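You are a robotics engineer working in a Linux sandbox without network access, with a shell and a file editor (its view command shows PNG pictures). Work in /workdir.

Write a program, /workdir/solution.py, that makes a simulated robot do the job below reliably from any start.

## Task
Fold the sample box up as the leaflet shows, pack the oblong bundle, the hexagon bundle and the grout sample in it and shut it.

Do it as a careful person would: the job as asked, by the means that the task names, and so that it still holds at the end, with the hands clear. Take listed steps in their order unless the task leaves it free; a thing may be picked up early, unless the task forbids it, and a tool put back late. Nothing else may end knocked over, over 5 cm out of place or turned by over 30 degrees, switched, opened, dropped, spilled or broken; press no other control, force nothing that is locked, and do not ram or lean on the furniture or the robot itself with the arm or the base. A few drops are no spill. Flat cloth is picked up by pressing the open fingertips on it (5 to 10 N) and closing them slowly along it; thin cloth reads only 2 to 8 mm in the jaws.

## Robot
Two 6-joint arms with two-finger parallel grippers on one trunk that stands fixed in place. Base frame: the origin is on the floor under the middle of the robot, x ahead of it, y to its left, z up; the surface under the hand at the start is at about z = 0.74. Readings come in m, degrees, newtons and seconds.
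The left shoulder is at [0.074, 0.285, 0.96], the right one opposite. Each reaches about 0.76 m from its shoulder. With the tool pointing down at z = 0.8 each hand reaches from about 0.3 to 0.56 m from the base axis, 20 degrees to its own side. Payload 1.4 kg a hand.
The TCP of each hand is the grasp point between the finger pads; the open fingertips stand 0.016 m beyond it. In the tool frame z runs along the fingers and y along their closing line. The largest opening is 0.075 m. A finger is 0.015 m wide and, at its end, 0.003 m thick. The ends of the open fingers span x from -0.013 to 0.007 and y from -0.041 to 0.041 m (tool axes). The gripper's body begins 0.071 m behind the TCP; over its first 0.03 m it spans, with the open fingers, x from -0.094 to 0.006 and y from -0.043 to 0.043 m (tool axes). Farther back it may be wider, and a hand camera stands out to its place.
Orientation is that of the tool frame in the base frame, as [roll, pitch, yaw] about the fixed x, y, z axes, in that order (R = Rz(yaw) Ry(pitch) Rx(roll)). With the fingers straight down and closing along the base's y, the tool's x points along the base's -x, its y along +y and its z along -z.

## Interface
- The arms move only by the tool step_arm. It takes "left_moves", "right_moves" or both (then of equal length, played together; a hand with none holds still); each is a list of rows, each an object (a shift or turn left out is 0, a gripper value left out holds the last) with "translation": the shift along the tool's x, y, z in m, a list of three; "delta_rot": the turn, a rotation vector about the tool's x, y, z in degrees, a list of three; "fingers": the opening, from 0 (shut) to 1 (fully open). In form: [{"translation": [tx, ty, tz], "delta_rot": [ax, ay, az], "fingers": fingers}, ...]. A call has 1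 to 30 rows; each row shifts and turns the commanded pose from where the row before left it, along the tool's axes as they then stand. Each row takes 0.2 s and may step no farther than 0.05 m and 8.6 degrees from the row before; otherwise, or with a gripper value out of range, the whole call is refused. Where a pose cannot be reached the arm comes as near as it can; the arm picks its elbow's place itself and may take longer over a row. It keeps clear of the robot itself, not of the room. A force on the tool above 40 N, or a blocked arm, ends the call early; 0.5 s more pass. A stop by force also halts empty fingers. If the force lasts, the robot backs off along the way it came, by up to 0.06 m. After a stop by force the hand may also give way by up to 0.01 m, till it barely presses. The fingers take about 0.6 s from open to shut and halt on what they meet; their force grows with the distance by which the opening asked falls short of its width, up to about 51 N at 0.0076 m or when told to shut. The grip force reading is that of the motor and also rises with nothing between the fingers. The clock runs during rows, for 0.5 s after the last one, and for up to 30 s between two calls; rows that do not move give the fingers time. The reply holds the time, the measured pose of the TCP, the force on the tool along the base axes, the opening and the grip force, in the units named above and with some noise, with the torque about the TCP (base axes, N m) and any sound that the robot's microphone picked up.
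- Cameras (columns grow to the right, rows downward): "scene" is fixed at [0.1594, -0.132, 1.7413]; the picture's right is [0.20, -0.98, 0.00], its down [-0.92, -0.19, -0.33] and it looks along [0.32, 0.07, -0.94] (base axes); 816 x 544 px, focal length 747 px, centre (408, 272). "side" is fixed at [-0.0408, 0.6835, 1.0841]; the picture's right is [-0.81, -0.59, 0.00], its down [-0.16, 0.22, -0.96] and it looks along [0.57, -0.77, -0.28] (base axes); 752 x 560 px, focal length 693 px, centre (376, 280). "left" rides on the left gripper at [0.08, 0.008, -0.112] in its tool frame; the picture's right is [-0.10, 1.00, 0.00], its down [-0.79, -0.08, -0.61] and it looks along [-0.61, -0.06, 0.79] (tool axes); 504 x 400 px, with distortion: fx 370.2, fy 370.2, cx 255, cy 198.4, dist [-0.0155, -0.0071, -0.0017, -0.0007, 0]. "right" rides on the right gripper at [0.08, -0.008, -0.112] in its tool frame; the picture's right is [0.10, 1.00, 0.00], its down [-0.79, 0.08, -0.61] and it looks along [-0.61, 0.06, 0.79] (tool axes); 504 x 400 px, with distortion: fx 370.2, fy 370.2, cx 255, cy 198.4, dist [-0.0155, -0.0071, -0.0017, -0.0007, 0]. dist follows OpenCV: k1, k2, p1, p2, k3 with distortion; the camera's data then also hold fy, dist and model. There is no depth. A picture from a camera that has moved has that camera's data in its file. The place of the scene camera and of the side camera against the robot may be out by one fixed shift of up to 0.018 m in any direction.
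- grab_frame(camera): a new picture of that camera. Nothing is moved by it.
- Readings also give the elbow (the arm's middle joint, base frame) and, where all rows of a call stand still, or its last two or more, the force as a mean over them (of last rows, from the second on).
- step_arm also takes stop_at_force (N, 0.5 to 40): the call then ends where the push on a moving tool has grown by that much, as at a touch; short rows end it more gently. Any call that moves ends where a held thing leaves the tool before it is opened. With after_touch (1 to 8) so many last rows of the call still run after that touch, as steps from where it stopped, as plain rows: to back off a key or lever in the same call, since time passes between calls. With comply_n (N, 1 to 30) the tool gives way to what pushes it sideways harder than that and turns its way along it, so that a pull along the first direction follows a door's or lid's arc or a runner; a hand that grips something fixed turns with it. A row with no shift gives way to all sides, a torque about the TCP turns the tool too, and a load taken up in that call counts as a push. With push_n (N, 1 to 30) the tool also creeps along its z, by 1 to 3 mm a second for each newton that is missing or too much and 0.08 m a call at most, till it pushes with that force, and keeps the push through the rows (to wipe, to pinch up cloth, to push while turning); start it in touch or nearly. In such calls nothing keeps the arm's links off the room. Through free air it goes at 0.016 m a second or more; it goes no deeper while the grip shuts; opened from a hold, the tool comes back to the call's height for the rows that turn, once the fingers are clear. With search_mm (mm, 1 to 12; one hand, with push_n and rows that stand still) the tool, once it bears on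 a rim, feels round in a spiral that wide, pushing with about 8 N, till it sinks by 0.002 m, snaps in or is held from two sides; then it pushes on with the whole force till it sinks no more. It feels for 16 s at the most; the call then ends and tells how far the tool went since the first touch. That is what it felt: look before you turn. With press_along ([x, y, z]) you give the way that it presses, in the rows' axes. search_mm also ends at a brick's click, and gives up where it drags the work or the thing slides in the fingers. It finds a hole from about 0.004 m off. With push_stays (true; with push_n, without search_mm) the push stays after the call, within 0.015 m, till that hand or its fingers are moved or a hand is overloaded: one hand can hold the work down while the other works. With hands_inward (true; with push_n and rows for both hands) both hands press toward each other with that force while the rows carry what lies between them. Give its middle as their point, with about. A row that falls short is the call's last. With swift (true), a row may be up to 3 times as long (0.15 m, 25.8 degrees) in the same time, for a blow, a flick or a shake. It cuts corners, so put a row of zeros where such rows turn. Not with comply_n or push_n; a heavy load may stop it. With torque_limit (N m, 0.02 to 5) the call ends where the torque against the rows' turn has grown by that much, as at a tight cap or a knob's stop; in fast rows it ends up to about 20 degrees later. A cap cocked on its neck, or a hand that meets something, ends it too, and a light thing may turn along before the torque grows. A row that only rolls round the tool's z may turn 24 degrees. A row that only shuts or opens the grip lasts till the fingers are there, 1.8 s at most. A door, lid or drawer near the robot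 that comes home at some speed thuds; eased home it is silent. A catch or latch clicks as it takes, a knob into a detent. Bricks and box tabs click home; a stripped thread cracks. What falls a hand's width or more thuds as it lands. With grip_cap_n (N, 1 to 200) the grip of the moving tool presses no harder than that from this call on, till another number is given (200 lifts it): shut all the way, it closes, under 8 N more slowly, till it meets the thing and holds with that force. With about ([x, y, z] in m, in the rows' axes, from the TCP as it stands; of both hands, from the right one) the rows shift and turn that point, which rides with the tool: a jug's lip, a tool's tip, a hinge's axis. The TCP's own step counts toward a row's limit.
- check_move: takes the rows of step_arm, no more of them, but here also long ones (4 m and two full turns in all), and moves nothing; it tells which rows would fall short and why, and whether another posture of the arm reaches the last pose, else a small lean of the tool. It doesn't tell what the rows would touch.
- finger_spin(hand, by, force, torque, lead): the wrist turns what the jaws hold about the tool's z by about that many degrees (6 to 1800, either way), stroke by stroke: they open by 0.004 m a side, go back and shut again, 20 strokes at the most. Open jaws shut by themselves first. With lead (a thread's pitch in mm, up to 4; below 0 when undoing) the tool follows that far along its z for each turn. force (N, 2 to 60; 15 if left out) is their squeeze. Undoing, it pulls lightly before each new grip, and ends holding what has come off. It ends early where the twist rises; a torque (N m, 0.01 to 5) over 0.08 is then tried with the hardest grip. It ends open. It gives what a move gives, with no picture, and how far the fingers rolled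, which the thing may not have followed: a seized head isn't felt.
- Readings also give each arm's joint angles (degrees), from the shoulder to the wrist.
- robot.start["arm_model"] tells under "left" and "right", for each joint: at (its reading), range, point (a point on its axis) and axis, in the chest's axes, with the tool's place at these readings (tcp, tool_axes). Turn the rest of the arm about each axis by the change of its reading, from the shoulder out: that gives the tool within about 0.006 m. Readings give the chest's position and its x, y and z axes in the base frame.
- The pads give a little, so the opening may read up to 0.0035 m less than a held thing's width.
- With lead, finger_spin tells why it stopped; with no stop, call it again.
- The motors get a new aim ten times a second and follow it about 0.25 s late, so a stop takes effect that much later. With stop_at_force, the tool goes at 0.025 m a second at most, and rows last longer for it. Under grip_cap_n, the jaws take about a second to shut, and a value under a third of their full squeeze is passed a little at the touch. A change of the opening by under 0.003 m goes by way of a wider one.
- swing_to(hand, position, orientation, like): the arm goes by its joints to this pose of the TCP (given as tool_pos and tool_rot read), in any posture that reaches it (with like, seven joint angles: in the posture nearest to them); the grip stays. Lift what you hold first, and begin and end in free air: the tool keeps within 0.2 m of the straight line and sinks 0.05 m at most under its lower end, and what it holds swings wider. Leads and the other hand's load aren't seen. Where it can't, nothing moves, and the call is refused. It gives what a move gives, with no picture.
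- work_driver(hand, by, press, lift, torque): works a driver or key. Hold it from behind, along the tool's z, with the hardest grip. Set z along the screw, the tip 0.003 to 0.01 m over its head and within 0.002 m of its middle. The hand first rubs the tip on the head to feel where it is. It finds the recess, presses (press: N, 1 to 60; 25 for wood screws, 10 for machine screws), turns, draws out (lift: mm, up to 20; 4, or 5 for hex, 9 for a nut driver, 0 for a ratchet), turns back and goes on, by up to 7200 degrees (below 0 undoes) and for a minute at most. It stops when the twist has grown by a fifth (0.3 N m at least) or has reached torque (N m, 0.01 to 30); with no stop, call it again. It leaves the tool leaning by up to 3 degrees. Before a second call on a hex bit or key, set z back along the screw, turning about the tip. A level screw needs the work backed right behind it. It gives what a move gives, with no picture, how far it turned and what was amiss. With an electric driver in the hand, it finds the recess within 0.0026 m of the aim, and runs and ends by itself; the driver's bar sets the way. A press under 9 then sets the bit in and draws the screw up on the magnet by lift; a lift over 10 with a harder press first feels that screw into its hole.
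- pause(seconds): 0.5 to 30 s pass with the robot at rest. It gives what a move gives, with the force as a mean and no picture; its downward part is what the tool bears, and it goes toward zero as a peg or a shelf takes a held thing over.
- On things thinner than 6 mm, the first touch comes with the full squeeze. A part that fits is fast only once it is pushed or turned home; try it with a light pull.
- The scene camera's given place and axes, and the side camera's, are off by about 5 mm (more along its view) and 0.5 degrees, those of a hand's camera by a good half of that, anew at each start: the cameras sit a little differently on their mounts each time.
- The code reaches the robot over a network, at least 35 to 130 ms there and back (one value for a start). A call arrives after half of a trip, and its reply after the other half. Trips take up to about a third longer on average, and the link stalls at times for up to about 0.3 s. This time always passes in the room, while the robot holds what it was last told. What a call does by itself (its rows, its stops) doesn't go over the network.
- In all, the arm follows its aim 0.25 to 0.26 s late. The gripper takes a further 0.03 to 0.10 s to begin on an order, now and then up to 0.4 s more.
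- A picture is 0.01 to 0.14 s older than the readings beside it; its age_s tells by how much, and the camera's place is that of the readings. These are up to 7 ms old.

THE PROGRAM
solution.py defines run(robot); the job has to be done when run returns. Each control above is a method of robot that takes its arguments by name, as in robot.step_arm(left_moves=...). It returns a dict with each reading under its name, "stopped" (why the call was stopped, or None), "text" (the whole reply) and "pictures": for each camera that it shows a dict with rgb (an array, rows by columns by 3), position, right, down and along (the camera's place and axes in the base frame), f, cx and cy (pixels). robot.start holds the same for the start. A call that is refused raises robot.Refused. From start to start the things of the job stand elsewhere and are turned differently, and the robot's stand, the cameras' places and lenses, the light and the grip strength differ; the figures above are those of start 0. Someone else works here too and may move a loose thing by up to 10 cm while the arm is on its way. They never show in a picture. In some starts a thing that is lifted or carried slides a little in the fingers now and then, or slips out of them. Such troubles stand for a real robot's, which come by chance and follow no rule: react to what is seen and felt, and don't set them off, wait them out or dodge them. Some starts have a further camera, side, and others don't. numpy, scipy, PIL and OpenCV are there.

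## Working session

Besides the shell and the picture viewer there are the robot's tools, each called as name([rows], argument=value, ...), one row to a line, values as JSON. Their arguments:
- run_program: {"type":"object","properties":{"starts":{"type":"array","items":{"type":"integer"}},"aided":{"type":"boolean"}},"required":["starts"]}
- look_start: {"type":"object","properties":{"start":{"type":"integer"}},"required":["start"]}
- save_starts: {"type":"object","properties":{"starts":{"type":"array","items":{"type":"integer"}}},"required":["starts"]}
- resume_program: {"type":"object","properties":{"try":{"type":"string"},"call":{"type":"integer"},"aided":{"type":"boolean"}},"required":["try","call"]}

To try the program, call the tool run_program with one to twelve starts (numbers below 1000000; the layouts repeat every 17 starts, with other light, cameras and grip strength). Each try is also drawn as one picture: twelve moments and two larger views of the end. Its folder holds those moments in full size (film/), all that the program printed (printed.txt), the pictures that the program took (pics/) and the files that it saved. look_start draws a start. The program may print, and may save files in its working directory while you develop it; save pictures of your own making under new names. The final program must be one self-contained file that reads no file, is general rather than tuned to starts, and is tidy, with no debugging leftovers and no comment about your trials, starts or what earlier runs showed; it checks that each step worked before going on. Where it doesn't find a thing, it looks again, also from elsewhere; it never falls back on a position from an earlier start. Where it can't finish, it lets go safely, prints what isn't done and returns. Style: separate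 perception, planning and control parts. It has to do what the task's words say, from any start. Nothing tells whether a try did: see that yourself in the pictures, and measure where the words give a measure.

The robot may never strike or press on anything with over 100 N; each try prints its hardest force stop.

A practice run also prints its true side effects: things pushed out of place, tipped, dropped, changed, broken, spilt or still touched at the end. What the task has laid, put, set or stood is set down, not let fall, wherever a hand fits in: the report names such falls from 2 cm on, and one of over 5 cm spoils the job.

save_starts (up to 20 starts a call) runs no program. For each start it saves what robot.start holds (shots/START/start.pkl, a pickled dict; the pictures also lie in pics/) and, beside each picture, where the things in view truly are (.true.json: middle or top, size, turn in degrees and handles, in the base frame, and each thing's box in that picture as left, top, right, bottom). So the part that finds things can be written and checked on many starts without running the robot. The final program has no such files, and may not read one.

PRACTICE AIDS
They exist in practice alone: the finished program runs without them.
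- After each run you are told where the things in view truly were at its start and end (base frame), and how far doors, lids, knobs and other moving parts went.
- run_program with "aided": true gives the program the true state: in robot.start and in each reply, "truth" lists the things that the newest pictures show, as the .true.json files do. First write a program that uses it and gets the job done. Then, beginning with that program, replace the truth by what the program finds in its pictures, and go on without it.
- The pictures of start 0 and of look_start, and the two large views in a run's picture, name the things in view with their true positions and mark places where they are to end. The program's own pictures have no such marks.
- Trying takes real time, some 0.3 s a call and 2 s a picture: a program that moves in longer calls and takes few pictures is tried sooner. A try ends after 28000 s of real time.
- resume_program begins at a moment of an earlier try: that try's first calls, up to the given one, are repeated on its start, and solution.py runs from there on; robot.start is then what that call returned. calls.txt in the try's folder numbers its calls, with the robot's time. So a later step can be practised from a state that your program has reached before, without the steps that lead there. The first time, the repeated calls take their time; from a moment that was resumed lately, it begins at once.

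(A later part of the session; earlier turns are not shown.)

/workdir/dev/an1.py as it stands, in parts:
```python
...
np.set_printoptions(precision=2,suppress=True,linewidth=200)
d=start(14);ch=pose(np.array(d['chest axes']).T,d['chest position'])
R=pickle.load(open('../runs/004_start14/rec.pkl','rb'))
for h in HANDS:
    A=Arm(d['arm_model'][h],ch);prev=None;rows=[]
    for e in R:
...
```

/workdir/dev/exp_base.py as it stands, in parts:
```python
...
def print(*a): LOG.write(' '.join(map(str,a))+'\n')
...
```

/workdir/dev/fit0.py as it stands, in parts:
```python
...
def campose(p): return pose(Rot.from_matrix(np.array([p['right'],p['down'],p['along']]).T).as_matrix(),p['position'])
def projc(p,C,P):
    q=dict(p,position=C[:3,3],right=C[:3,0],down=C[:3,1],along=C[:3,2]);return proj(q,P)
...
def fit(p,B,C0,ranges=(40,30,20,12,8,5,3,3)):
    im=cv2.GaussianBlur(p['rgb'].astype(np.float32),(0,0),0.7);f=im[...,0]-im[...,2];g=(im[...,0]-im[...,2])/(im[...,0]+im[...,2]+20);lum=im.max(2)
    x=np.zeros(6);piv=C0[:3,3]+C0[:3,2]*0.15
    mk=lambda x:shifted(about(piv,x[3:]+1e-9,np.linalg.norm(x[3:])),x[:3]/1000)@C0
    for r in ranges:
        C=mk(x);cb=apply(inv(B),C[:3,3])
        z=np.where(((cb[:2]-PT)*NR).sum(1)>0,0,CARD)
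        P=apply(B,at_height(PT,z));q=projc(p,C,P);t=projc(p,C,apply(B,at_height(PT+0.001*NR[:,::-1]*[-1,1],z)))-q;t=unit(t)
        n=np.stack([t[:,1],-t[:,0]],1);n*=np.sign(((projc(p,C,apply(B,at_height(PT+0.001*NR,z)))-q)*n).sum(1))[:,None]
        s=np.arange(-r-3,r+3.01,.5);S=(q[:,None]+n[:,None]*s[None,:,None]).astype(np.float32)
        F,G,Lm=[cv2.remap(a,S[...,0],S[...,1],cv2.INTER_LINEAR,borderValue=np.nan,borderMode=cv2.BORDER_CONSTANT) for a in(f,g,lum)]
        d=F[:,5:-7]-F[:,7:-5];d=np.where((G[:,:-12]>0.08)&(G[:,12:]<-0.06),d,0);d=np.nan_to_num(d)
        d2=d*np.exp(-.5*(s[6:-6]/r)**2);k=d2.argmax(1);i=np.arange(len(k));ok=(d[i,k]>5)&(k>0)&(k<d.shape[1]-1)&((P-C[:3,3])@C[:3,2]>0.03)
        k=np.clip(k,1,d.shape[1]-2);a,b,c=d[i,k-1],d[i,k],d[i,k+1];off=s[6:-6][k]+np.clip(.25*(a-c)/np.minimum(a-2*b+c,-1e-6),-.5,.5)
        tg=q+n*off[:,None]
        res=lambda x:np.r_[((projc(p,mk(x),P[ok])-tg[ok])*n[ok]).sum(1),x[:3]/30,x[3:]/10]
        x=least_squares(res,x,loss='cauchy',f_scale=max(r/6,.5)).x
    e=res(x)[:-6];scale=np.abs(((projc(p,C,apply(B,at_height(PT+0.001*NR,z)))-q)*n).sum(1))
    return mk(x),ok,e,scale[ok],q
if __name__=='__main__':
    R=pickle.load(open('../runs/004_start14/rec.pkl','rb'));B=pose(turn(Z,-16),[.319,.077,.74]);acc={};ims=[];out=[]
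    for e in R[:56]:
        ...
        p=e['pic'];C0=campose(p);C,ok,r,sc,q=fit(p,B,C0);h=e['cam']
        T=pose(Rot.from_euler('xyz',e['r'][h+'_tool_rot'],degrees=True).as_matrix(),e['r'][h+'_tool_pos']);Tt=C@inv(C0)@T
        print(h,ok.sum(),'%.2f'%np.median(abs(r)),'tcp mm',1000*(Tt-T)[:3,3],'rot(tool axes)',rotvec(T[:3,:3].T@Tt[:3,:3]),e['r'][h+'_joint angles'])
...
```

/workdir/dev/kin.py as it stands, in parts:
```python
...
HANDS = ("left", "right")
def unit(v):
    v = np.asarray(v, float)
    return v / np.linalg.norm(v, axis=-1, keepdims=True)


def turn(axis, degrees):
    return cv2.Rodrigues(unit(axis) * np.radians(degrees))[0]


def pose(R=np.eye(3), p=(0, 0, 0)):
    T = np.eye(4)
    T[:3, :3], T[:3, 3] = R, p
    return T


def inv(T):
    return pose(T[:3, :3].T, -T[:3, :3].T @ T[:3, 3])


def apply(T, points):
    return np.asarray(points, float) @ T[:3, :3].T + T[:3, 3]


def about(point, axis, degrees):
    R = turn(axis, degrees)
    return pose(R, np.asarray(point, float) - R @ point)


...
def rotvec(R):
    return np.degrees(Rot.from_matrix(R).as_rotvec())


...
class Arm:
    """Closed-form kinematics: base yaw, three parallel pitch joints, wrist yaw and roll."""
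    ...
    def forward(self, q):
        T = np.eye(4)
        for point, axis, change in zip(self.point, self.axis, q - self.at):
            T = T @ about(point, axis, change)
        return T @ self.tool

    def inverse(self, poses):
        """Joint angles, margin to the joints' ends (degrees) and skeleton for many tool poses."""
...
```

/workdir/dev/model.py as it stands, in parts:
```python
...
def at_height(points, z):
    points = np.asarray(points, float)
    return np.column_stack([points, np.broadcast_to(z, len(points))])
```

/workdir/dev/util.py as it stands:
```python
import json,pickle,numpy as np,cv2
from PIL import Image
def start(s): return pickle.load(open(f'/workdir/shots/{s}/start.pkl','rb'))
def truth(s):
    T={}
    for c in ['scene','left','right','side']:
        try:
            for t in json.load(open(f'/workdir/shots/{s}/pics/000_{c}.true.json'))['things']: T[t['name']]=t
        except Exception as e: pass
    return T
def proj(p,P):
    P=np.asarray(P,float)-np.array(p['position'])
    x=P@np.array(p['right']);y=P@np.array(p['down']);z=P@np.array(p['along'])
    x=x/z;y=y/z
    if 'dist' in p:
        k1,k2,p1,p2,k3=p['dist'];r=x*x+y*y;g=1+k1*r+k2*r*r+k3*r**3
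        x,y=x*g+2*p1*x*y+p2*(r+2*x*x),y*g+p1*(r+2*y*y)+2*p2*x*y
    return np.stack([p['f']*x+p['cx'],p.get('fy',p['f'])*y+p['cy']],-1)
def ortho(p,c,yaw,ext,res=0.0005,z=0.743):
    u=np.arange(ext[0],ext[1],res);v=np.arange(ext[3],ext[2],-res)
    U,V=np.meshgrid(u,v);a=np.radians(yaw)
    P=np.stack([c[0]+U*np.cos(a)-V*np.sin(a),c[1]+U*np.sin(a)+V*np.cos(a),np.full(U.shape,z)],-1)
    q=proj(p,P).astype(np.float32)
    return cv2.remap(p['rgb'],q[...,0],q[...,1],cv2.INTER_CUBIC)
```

View /tmp/m.png

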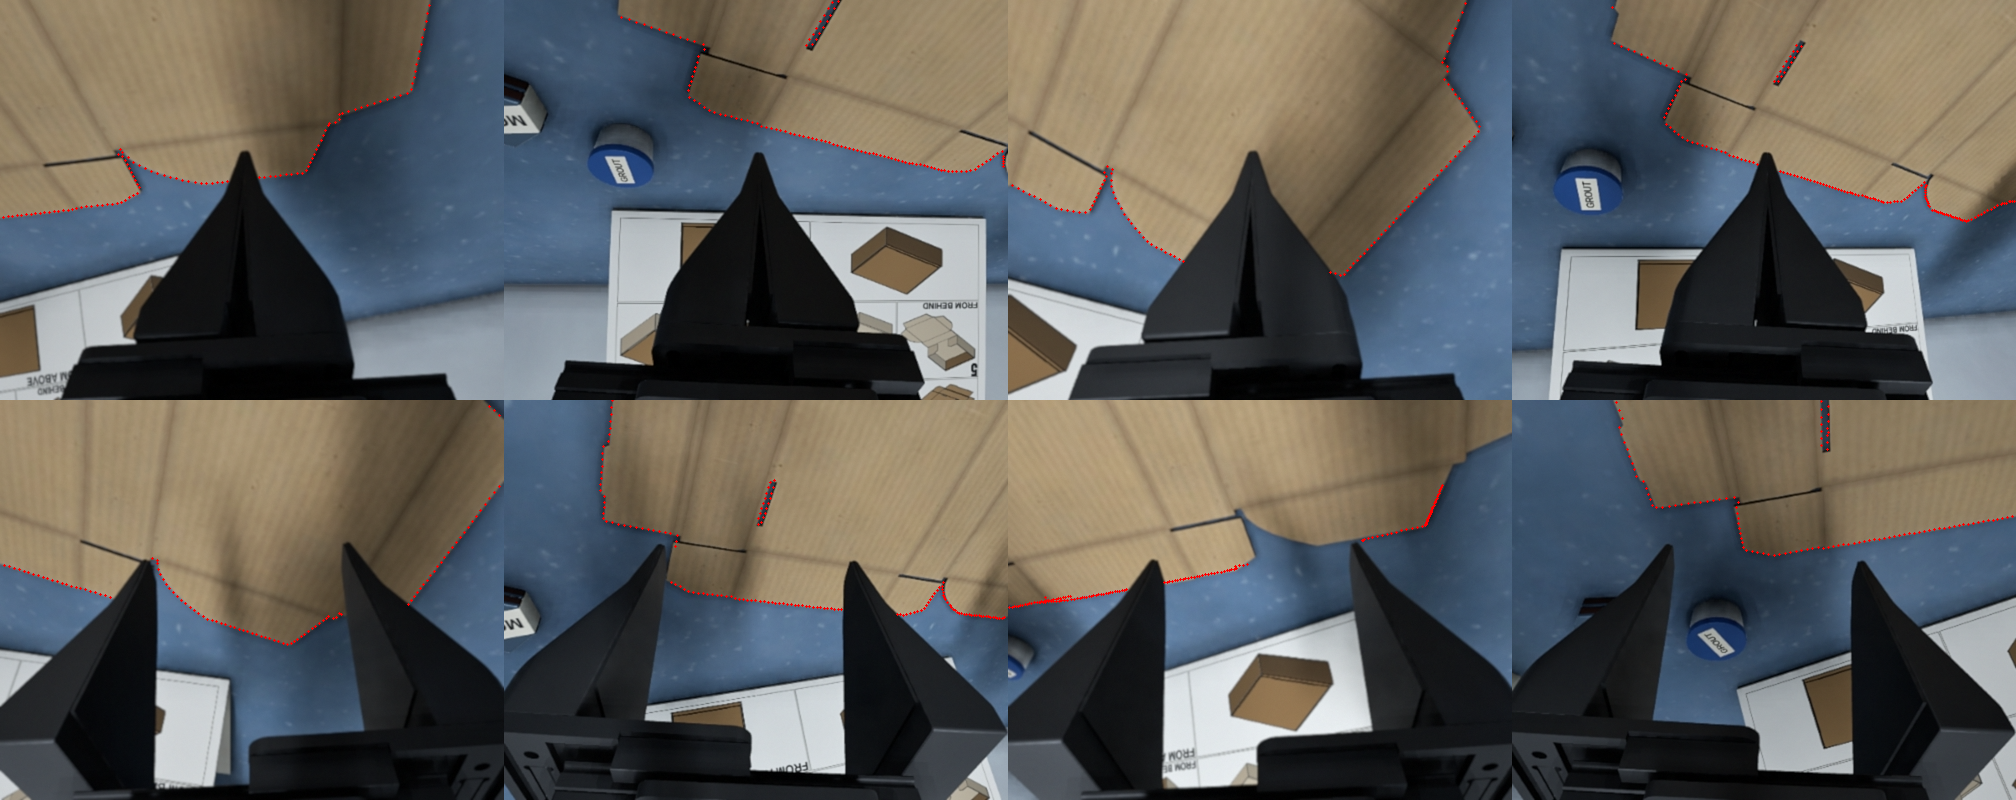

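```bash
cd /workdir/dev; sed -i 's/    return mk(x),ok,e,scale\[ok\],q/    global LAST;LAST=(PT[ok],z[ok],tg[ok],n[ok])\n    return mk(x),ok,e,scale[ok],q/' fit0.py; cat > an2.py <<'E'
import fit0
from fit0 import *
R=pickle.load(open('../runs/004_start14/rec.pkl','rb'));B=pose(turn(Z,-16),[.319,.077,.74])
d=start(14);ch=pose(np.array(d['chest axes']).T,d['chest position']);A={h:Arm(d['arm_model'][h],ch) for h in HANDS}
obs=[];last={}
for k,e in enumerate(R[:56]):
    if e['kind']=='move':
        for h in e['rows']:
            q=A[h].inverse(e['rows'][h][-1])[0][0];T=pose(Rot.from_euler('xyz',e['r'][h+'_tool_rot'],degrees=True).as_matrix(),e['r'][h+'_tool_pos']);last[h]=A[h].inverse(T)[0][0]-q
    if e['kind']!='pic' or e['cam'] not in HANDS: continue
    p=e['pic'];C0=campose(p);C,ok,r,sc,q=fit(p,B,C0);h=e['cam']
    T=pose(Rot.from_euler('xyz',e['r'][h+'_tool_rot'],degrees=True).as_matrix(),e['r'][h+'_tool_pos'])
    if np.linalg.norm((C-C0)[:3,3])>.06: continue
    good=abs(r)<1
    obs.append((h,p,A[h].inverse(T)[0][0],inv(T)@C0,C,[a[good] for a in fit0.LAST],last[h]))
print(obs[0][3],obs[2][3])
small=lambda x:pose(cv2.Rodrigues(np.radians(x[3:6]))[0],x[:3]/1000)
for mode in (0,1,2):
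  def cam(x,o):
    i=HANDS.index(o[0]);y=x[3+30*i:33+30*i];q=o[2]+y[:6]
    if mode>=1: q=q+y[12:18]*np.clip(o[6]/0.3,-1,1)
    T=A[o[0]].forward(q)
    if mode>=2:
        sk=A[o[0]].inverse(T)[2][0];w=sk[3];out=unit((w-sk[0])*[1,1,0]);c=apply(T,[-.044,0,-.1])
        g=np.array([0,(c-sk[0])@out,(c-sk[1])@out,(c-sk[2])@out,(c-w)@np.cross(Z,out),0])
        T=A[o[0]].forward(q+y[18:24]*g*5)
    return T@small(y[6:12])@o[3]
  def res(x):
    Bx=B@pose(turn(Z,x[2]),[x[0]/1000,x[1]/1000,0]);out=[x[:3]/.3]
    for i in (0,1): out+=[x[3+30*i:33+30*i]/np.r_[[4]*6,[3]*3,[.3]*3,[.5]*6,[1]*12]]
    for o in obs:
        P,z,tg,n=o[5];out.append(((projc(o[1],cam(x,o),apply(Bx,at_height(P,z)))-tg)*n).sum(1)/10)
    return np.concatenate(out)
  s=least_squares(res,np.zeros(63));x=s.x
  print('mode',mode,'rms px',10*np.sqrt(np.mean(s.fun[63:]**2)),x[:3]);print(x[3:27].reshape(4,6));print(x[33:57].reshape(4,6))
  for h in HANDS:
    E=[]
    for o in obs:
      if o[0]==h:
        a=cam(x,o)@inv(o[3]);b=o[4]@inv(o[3]);E.append(np.r_[1000*(b-a)[:3,3],rotvec(b[:3,:3]@a[:3,:3].T)])
    print(h,np.std(E,0))
    if mode==1: print(np.array(E))
E
python3 an2.py
```

```text
[[-0.1  -0.79 -0.61  0.08]
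 [ 1.   -0.08 -0.06  0.01]
 [ 0.   -0.61  0.79 -0.11]
 [ 0.    0.    0.    1.  ]] [[-0.1  -0.79 -0.61  0.08]
 [ 1.   -0.08 -0.06  0.01]
 [-0.   -0.61  0.79 -0.11]
 [ 0.    0.    0.    1.  ]]
mode 0 rms px 1.4803571894378993 [ 0.06  0.03 -0.48]
[[ 1.7  -1.32  1.25 -3.63  4.27  6.79]
 [-0.08  0.76  1.63 -0.06 -0.08 -0.04]
 [ 0.   -0.   -0.   -0.    0.   -0.  ]
 [-0.    0.    0.    0.   -0.   -0.  ]]
[[-1.23  0.52 -0.19  1.11 -0.58 -0.72]
 [ 1.42  1.38 -2.97 -0.16  0.1  -0.01]
 [ 0.    0.    0.    0.    0.    0.  ]
 [ 0.    0.    0.    0.    0.    0.  ]]
left [1.   1.41 1.49 0.3  0.3  0.32]
right [1.8  1.87 2.7  0.87 0.76 0.81]
mode 1 rms px 1.192617241177362 [ 0.06  0.02 -0.37]
[[ 1.65 -1.38  1.25 -3.52  4.31  6.77]
 [-0.16  0.3   1.91  0.01 -0.05 -0.04]
 [ 0.2  -0.05 -0.03 -0.02  0.05  0.09]
 [-0.    0.   -0.   -0.   -0.   -0.  ]]
[[-1.32  0.42 -0.6   1.54 -0.7  -1.01]
 [ 1.62  0.37 -0.4  -0.14  0.21 -0.01]
 [ 0.11 -0.01 -0.01  0.05 -0.17  0.05]
 [ 0.    0.    0.    0.    0.    0.  ]]
left [1.   1.26 1.55 0.3  0.31 0.27]
[[-6.33  1.71 -0.5  -0.62 -2.14  0.01]
 [-6.68  5.24 -4.3  -1.21 -2.46 -0.35]
 [-6.52  3.96 -2.5  -0.84 -1.89 -0.3 ]
 [-6.51  1.88 -4.25 -0.58 -2.66  0.19]
 [-6.83  2.44 -2.8  -0.42 -2.38  0.16]
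 [-8.58  4.54 -0.96 -0.61 -2.19 -0.34]
 [-6.8   4.35 -2.51 -1.26 -2.49 -0.54]
 [-6.89  2.94 -2.96 -0.56 -2.07  0.12]
 [-7.68  4.01 -1.35 -0.84 -2.28 -0.4 ]
 [-4.21  1.67  1.14 -0.33 -1.52 -0.01]
 [-6.94  1.72 -1.26 -0.34 -2.53  0.28]]
right [1.56 1.76 2.78 0.84 0.83 0.77]
[[ 1.13  0.82 -8.35 -0.14 -2.42  0.82]
 [-0.83  3.08 -9.27 -0.24 -2.46  0.75]
 [-0.38  0.5  -1.44 -0.07 -0.49  0.27]
 [-4.36 -4.19 -0.76  2.27 -2.28  3.04]
 [-1.65  1.14 -1.69 -0.43 -1.17  0.35]
 [-0.07  0.32 -1.16 -0.52 -0.93  0.38]
 [ 0.12  0.24 -1.65 -0.24 -0.48  0.34]
 [ 0.56 -0.42 -1.41  0.12 -0.34  0.41]
 [-2.23  0.84 -1.3  -0.4  -0.87  0.43]
 [ 1.62  3.06 -2.18 -1.29  0.25 -0.08]
 [-1.73  1.12 -1.37 -0.98 -1.3   0.31]
 [-0.96  1.07 -1.22 -0.71 -0.86  0.17]]
mode 2 rms px 0.9886393545716171 [ 0.02  0.01 -0.28]
[[ 1.59 -3.81  3.44 -4.94  3.97  6.6 ]
 [-1.04  1.66  0.24 -0.04 -0.07 -0.05]
 [ 0.19 -0.05  0.03  0.11  0.06  0.06]
 [ 0.    0.92 -0.39 -0.75 -0.27 -0.  ]]
[[-1.42 -0.3  -1.13  1.5  -0.96 -1.18]
 [ 0.71  0.05  0.13 -0.07  0.21 -0.01]
 [ 0.09 -0.05 -0.03  0.07 -0.18  0.04]
 [-0.    0.39  0.44  0.12  0.05  0.  ]]
left [1.   1.18 1.12 0.31 0.38 0.28]
right [1.6  1.69 2.7  0.86 0.86 0.77]
```

```bash
cd /workdir/dev; cat >> kin.py <<'E'

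    def axes(self, q):
        """A point on each joint's axis and its direction, at these joint angles."""
        T, points, axes = np.eye(4), [], []
        for point, axis, change in zip(self.point, self.axis, q - self.at):
            points.append(apply(T, point))
            axes.append(T[:3, :3] @ axis)
            T = T @ about(point, axis, change)
        return np.array(points), np.array(axes)
E
cat > an3.py <<'E'
from util import *; from kin import *
np.set_printoptions(precision=2,suppress=True,linewidth=200)
d=start(14);ch=pose(np.array(d['chest axes']).T,d['chest position'])
for h in HANDS:
    A=Arm(d['arm_model'][h],ch);E=[];TA=[]
    for run in ('003','004'):
      try: R=pickle.load(open(f'../runs/{run}_start14/rec.pkl','rb'))
      except: continue
      for e in R:
        if e['kind']!='move' or h not in e['cmd']: continue
        q=A.inverse(e['cmd'][h])[0][0];qm=np.array(e['r'][h+'_joint angles'])[[0,1,3,4,5,6]]
        p,a=A.axes(qm);F=-np.array(e['r'][h+'_force']);Tq=-np.array(e['r'][h+'_wrist_torque'])
        tau=(np.cross(a,np.array(e['r'][h+'_tool_pos'])-p)@F)+a@Tq
        E.append(np.radians(q-qm));TA.append(tau)
    E=np.array(E);TA=np.array(TA)
    for j in range(6):
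        k=np.polyfit(E[:,j],TA[:,j],1);print(h,j,k,np.std(TA[:,j]-np.polyval(k,E[:,j])),np.degrees(E[:,j].min()),np.degrees(E[:,j].max()))
E
python3 an3.py
```

```text
left 0 [40.83  0.09] 0.2435526876044438 -0.4574264865939768 0.4503548936399567
left 1 [61.83  0.1 ] 0.7931354226788948 -1.096930990446637 3.27711143690491
left 2 [66.43  0.25] 0.4090029268301963 -1.1135024048279263 0.7799158299639686
left 3 [ 7.53 -0.14] 0.43262247101731127 -3.1327563087511177 1.1115085663349407
left 4 [10.73  0.09] 0.15659077515604125 -0.6808152987703409 1.1163495551137859
left 5 [ 5.39 -0.02] 0.055639876470971225 -0.6974653525321397 0.6364801354133078
right 0 [69.3  -0.16] 0.31724247027590574 -0.2861771077984514 2.027949214506293
right 1 [-8.31  0.09] 0.5677426709396269 -1.2236874896321766 1.211854846766613
right 2 [57.57  0.13] 0.47028511851465543 -1.35022305239535 1.716564893516278
right 3 [9.38 0.01] 0.5770626724157355 -0.8419973308136477 4.403077879565139
right 4 [11.   -0.04] 0.16983013557415613 -3.77465560368708 0.8725347986442104
right 5 [-1.06  0.02] 0.06411737733722904 -0.5797098188936189 0.9045024240307029
```

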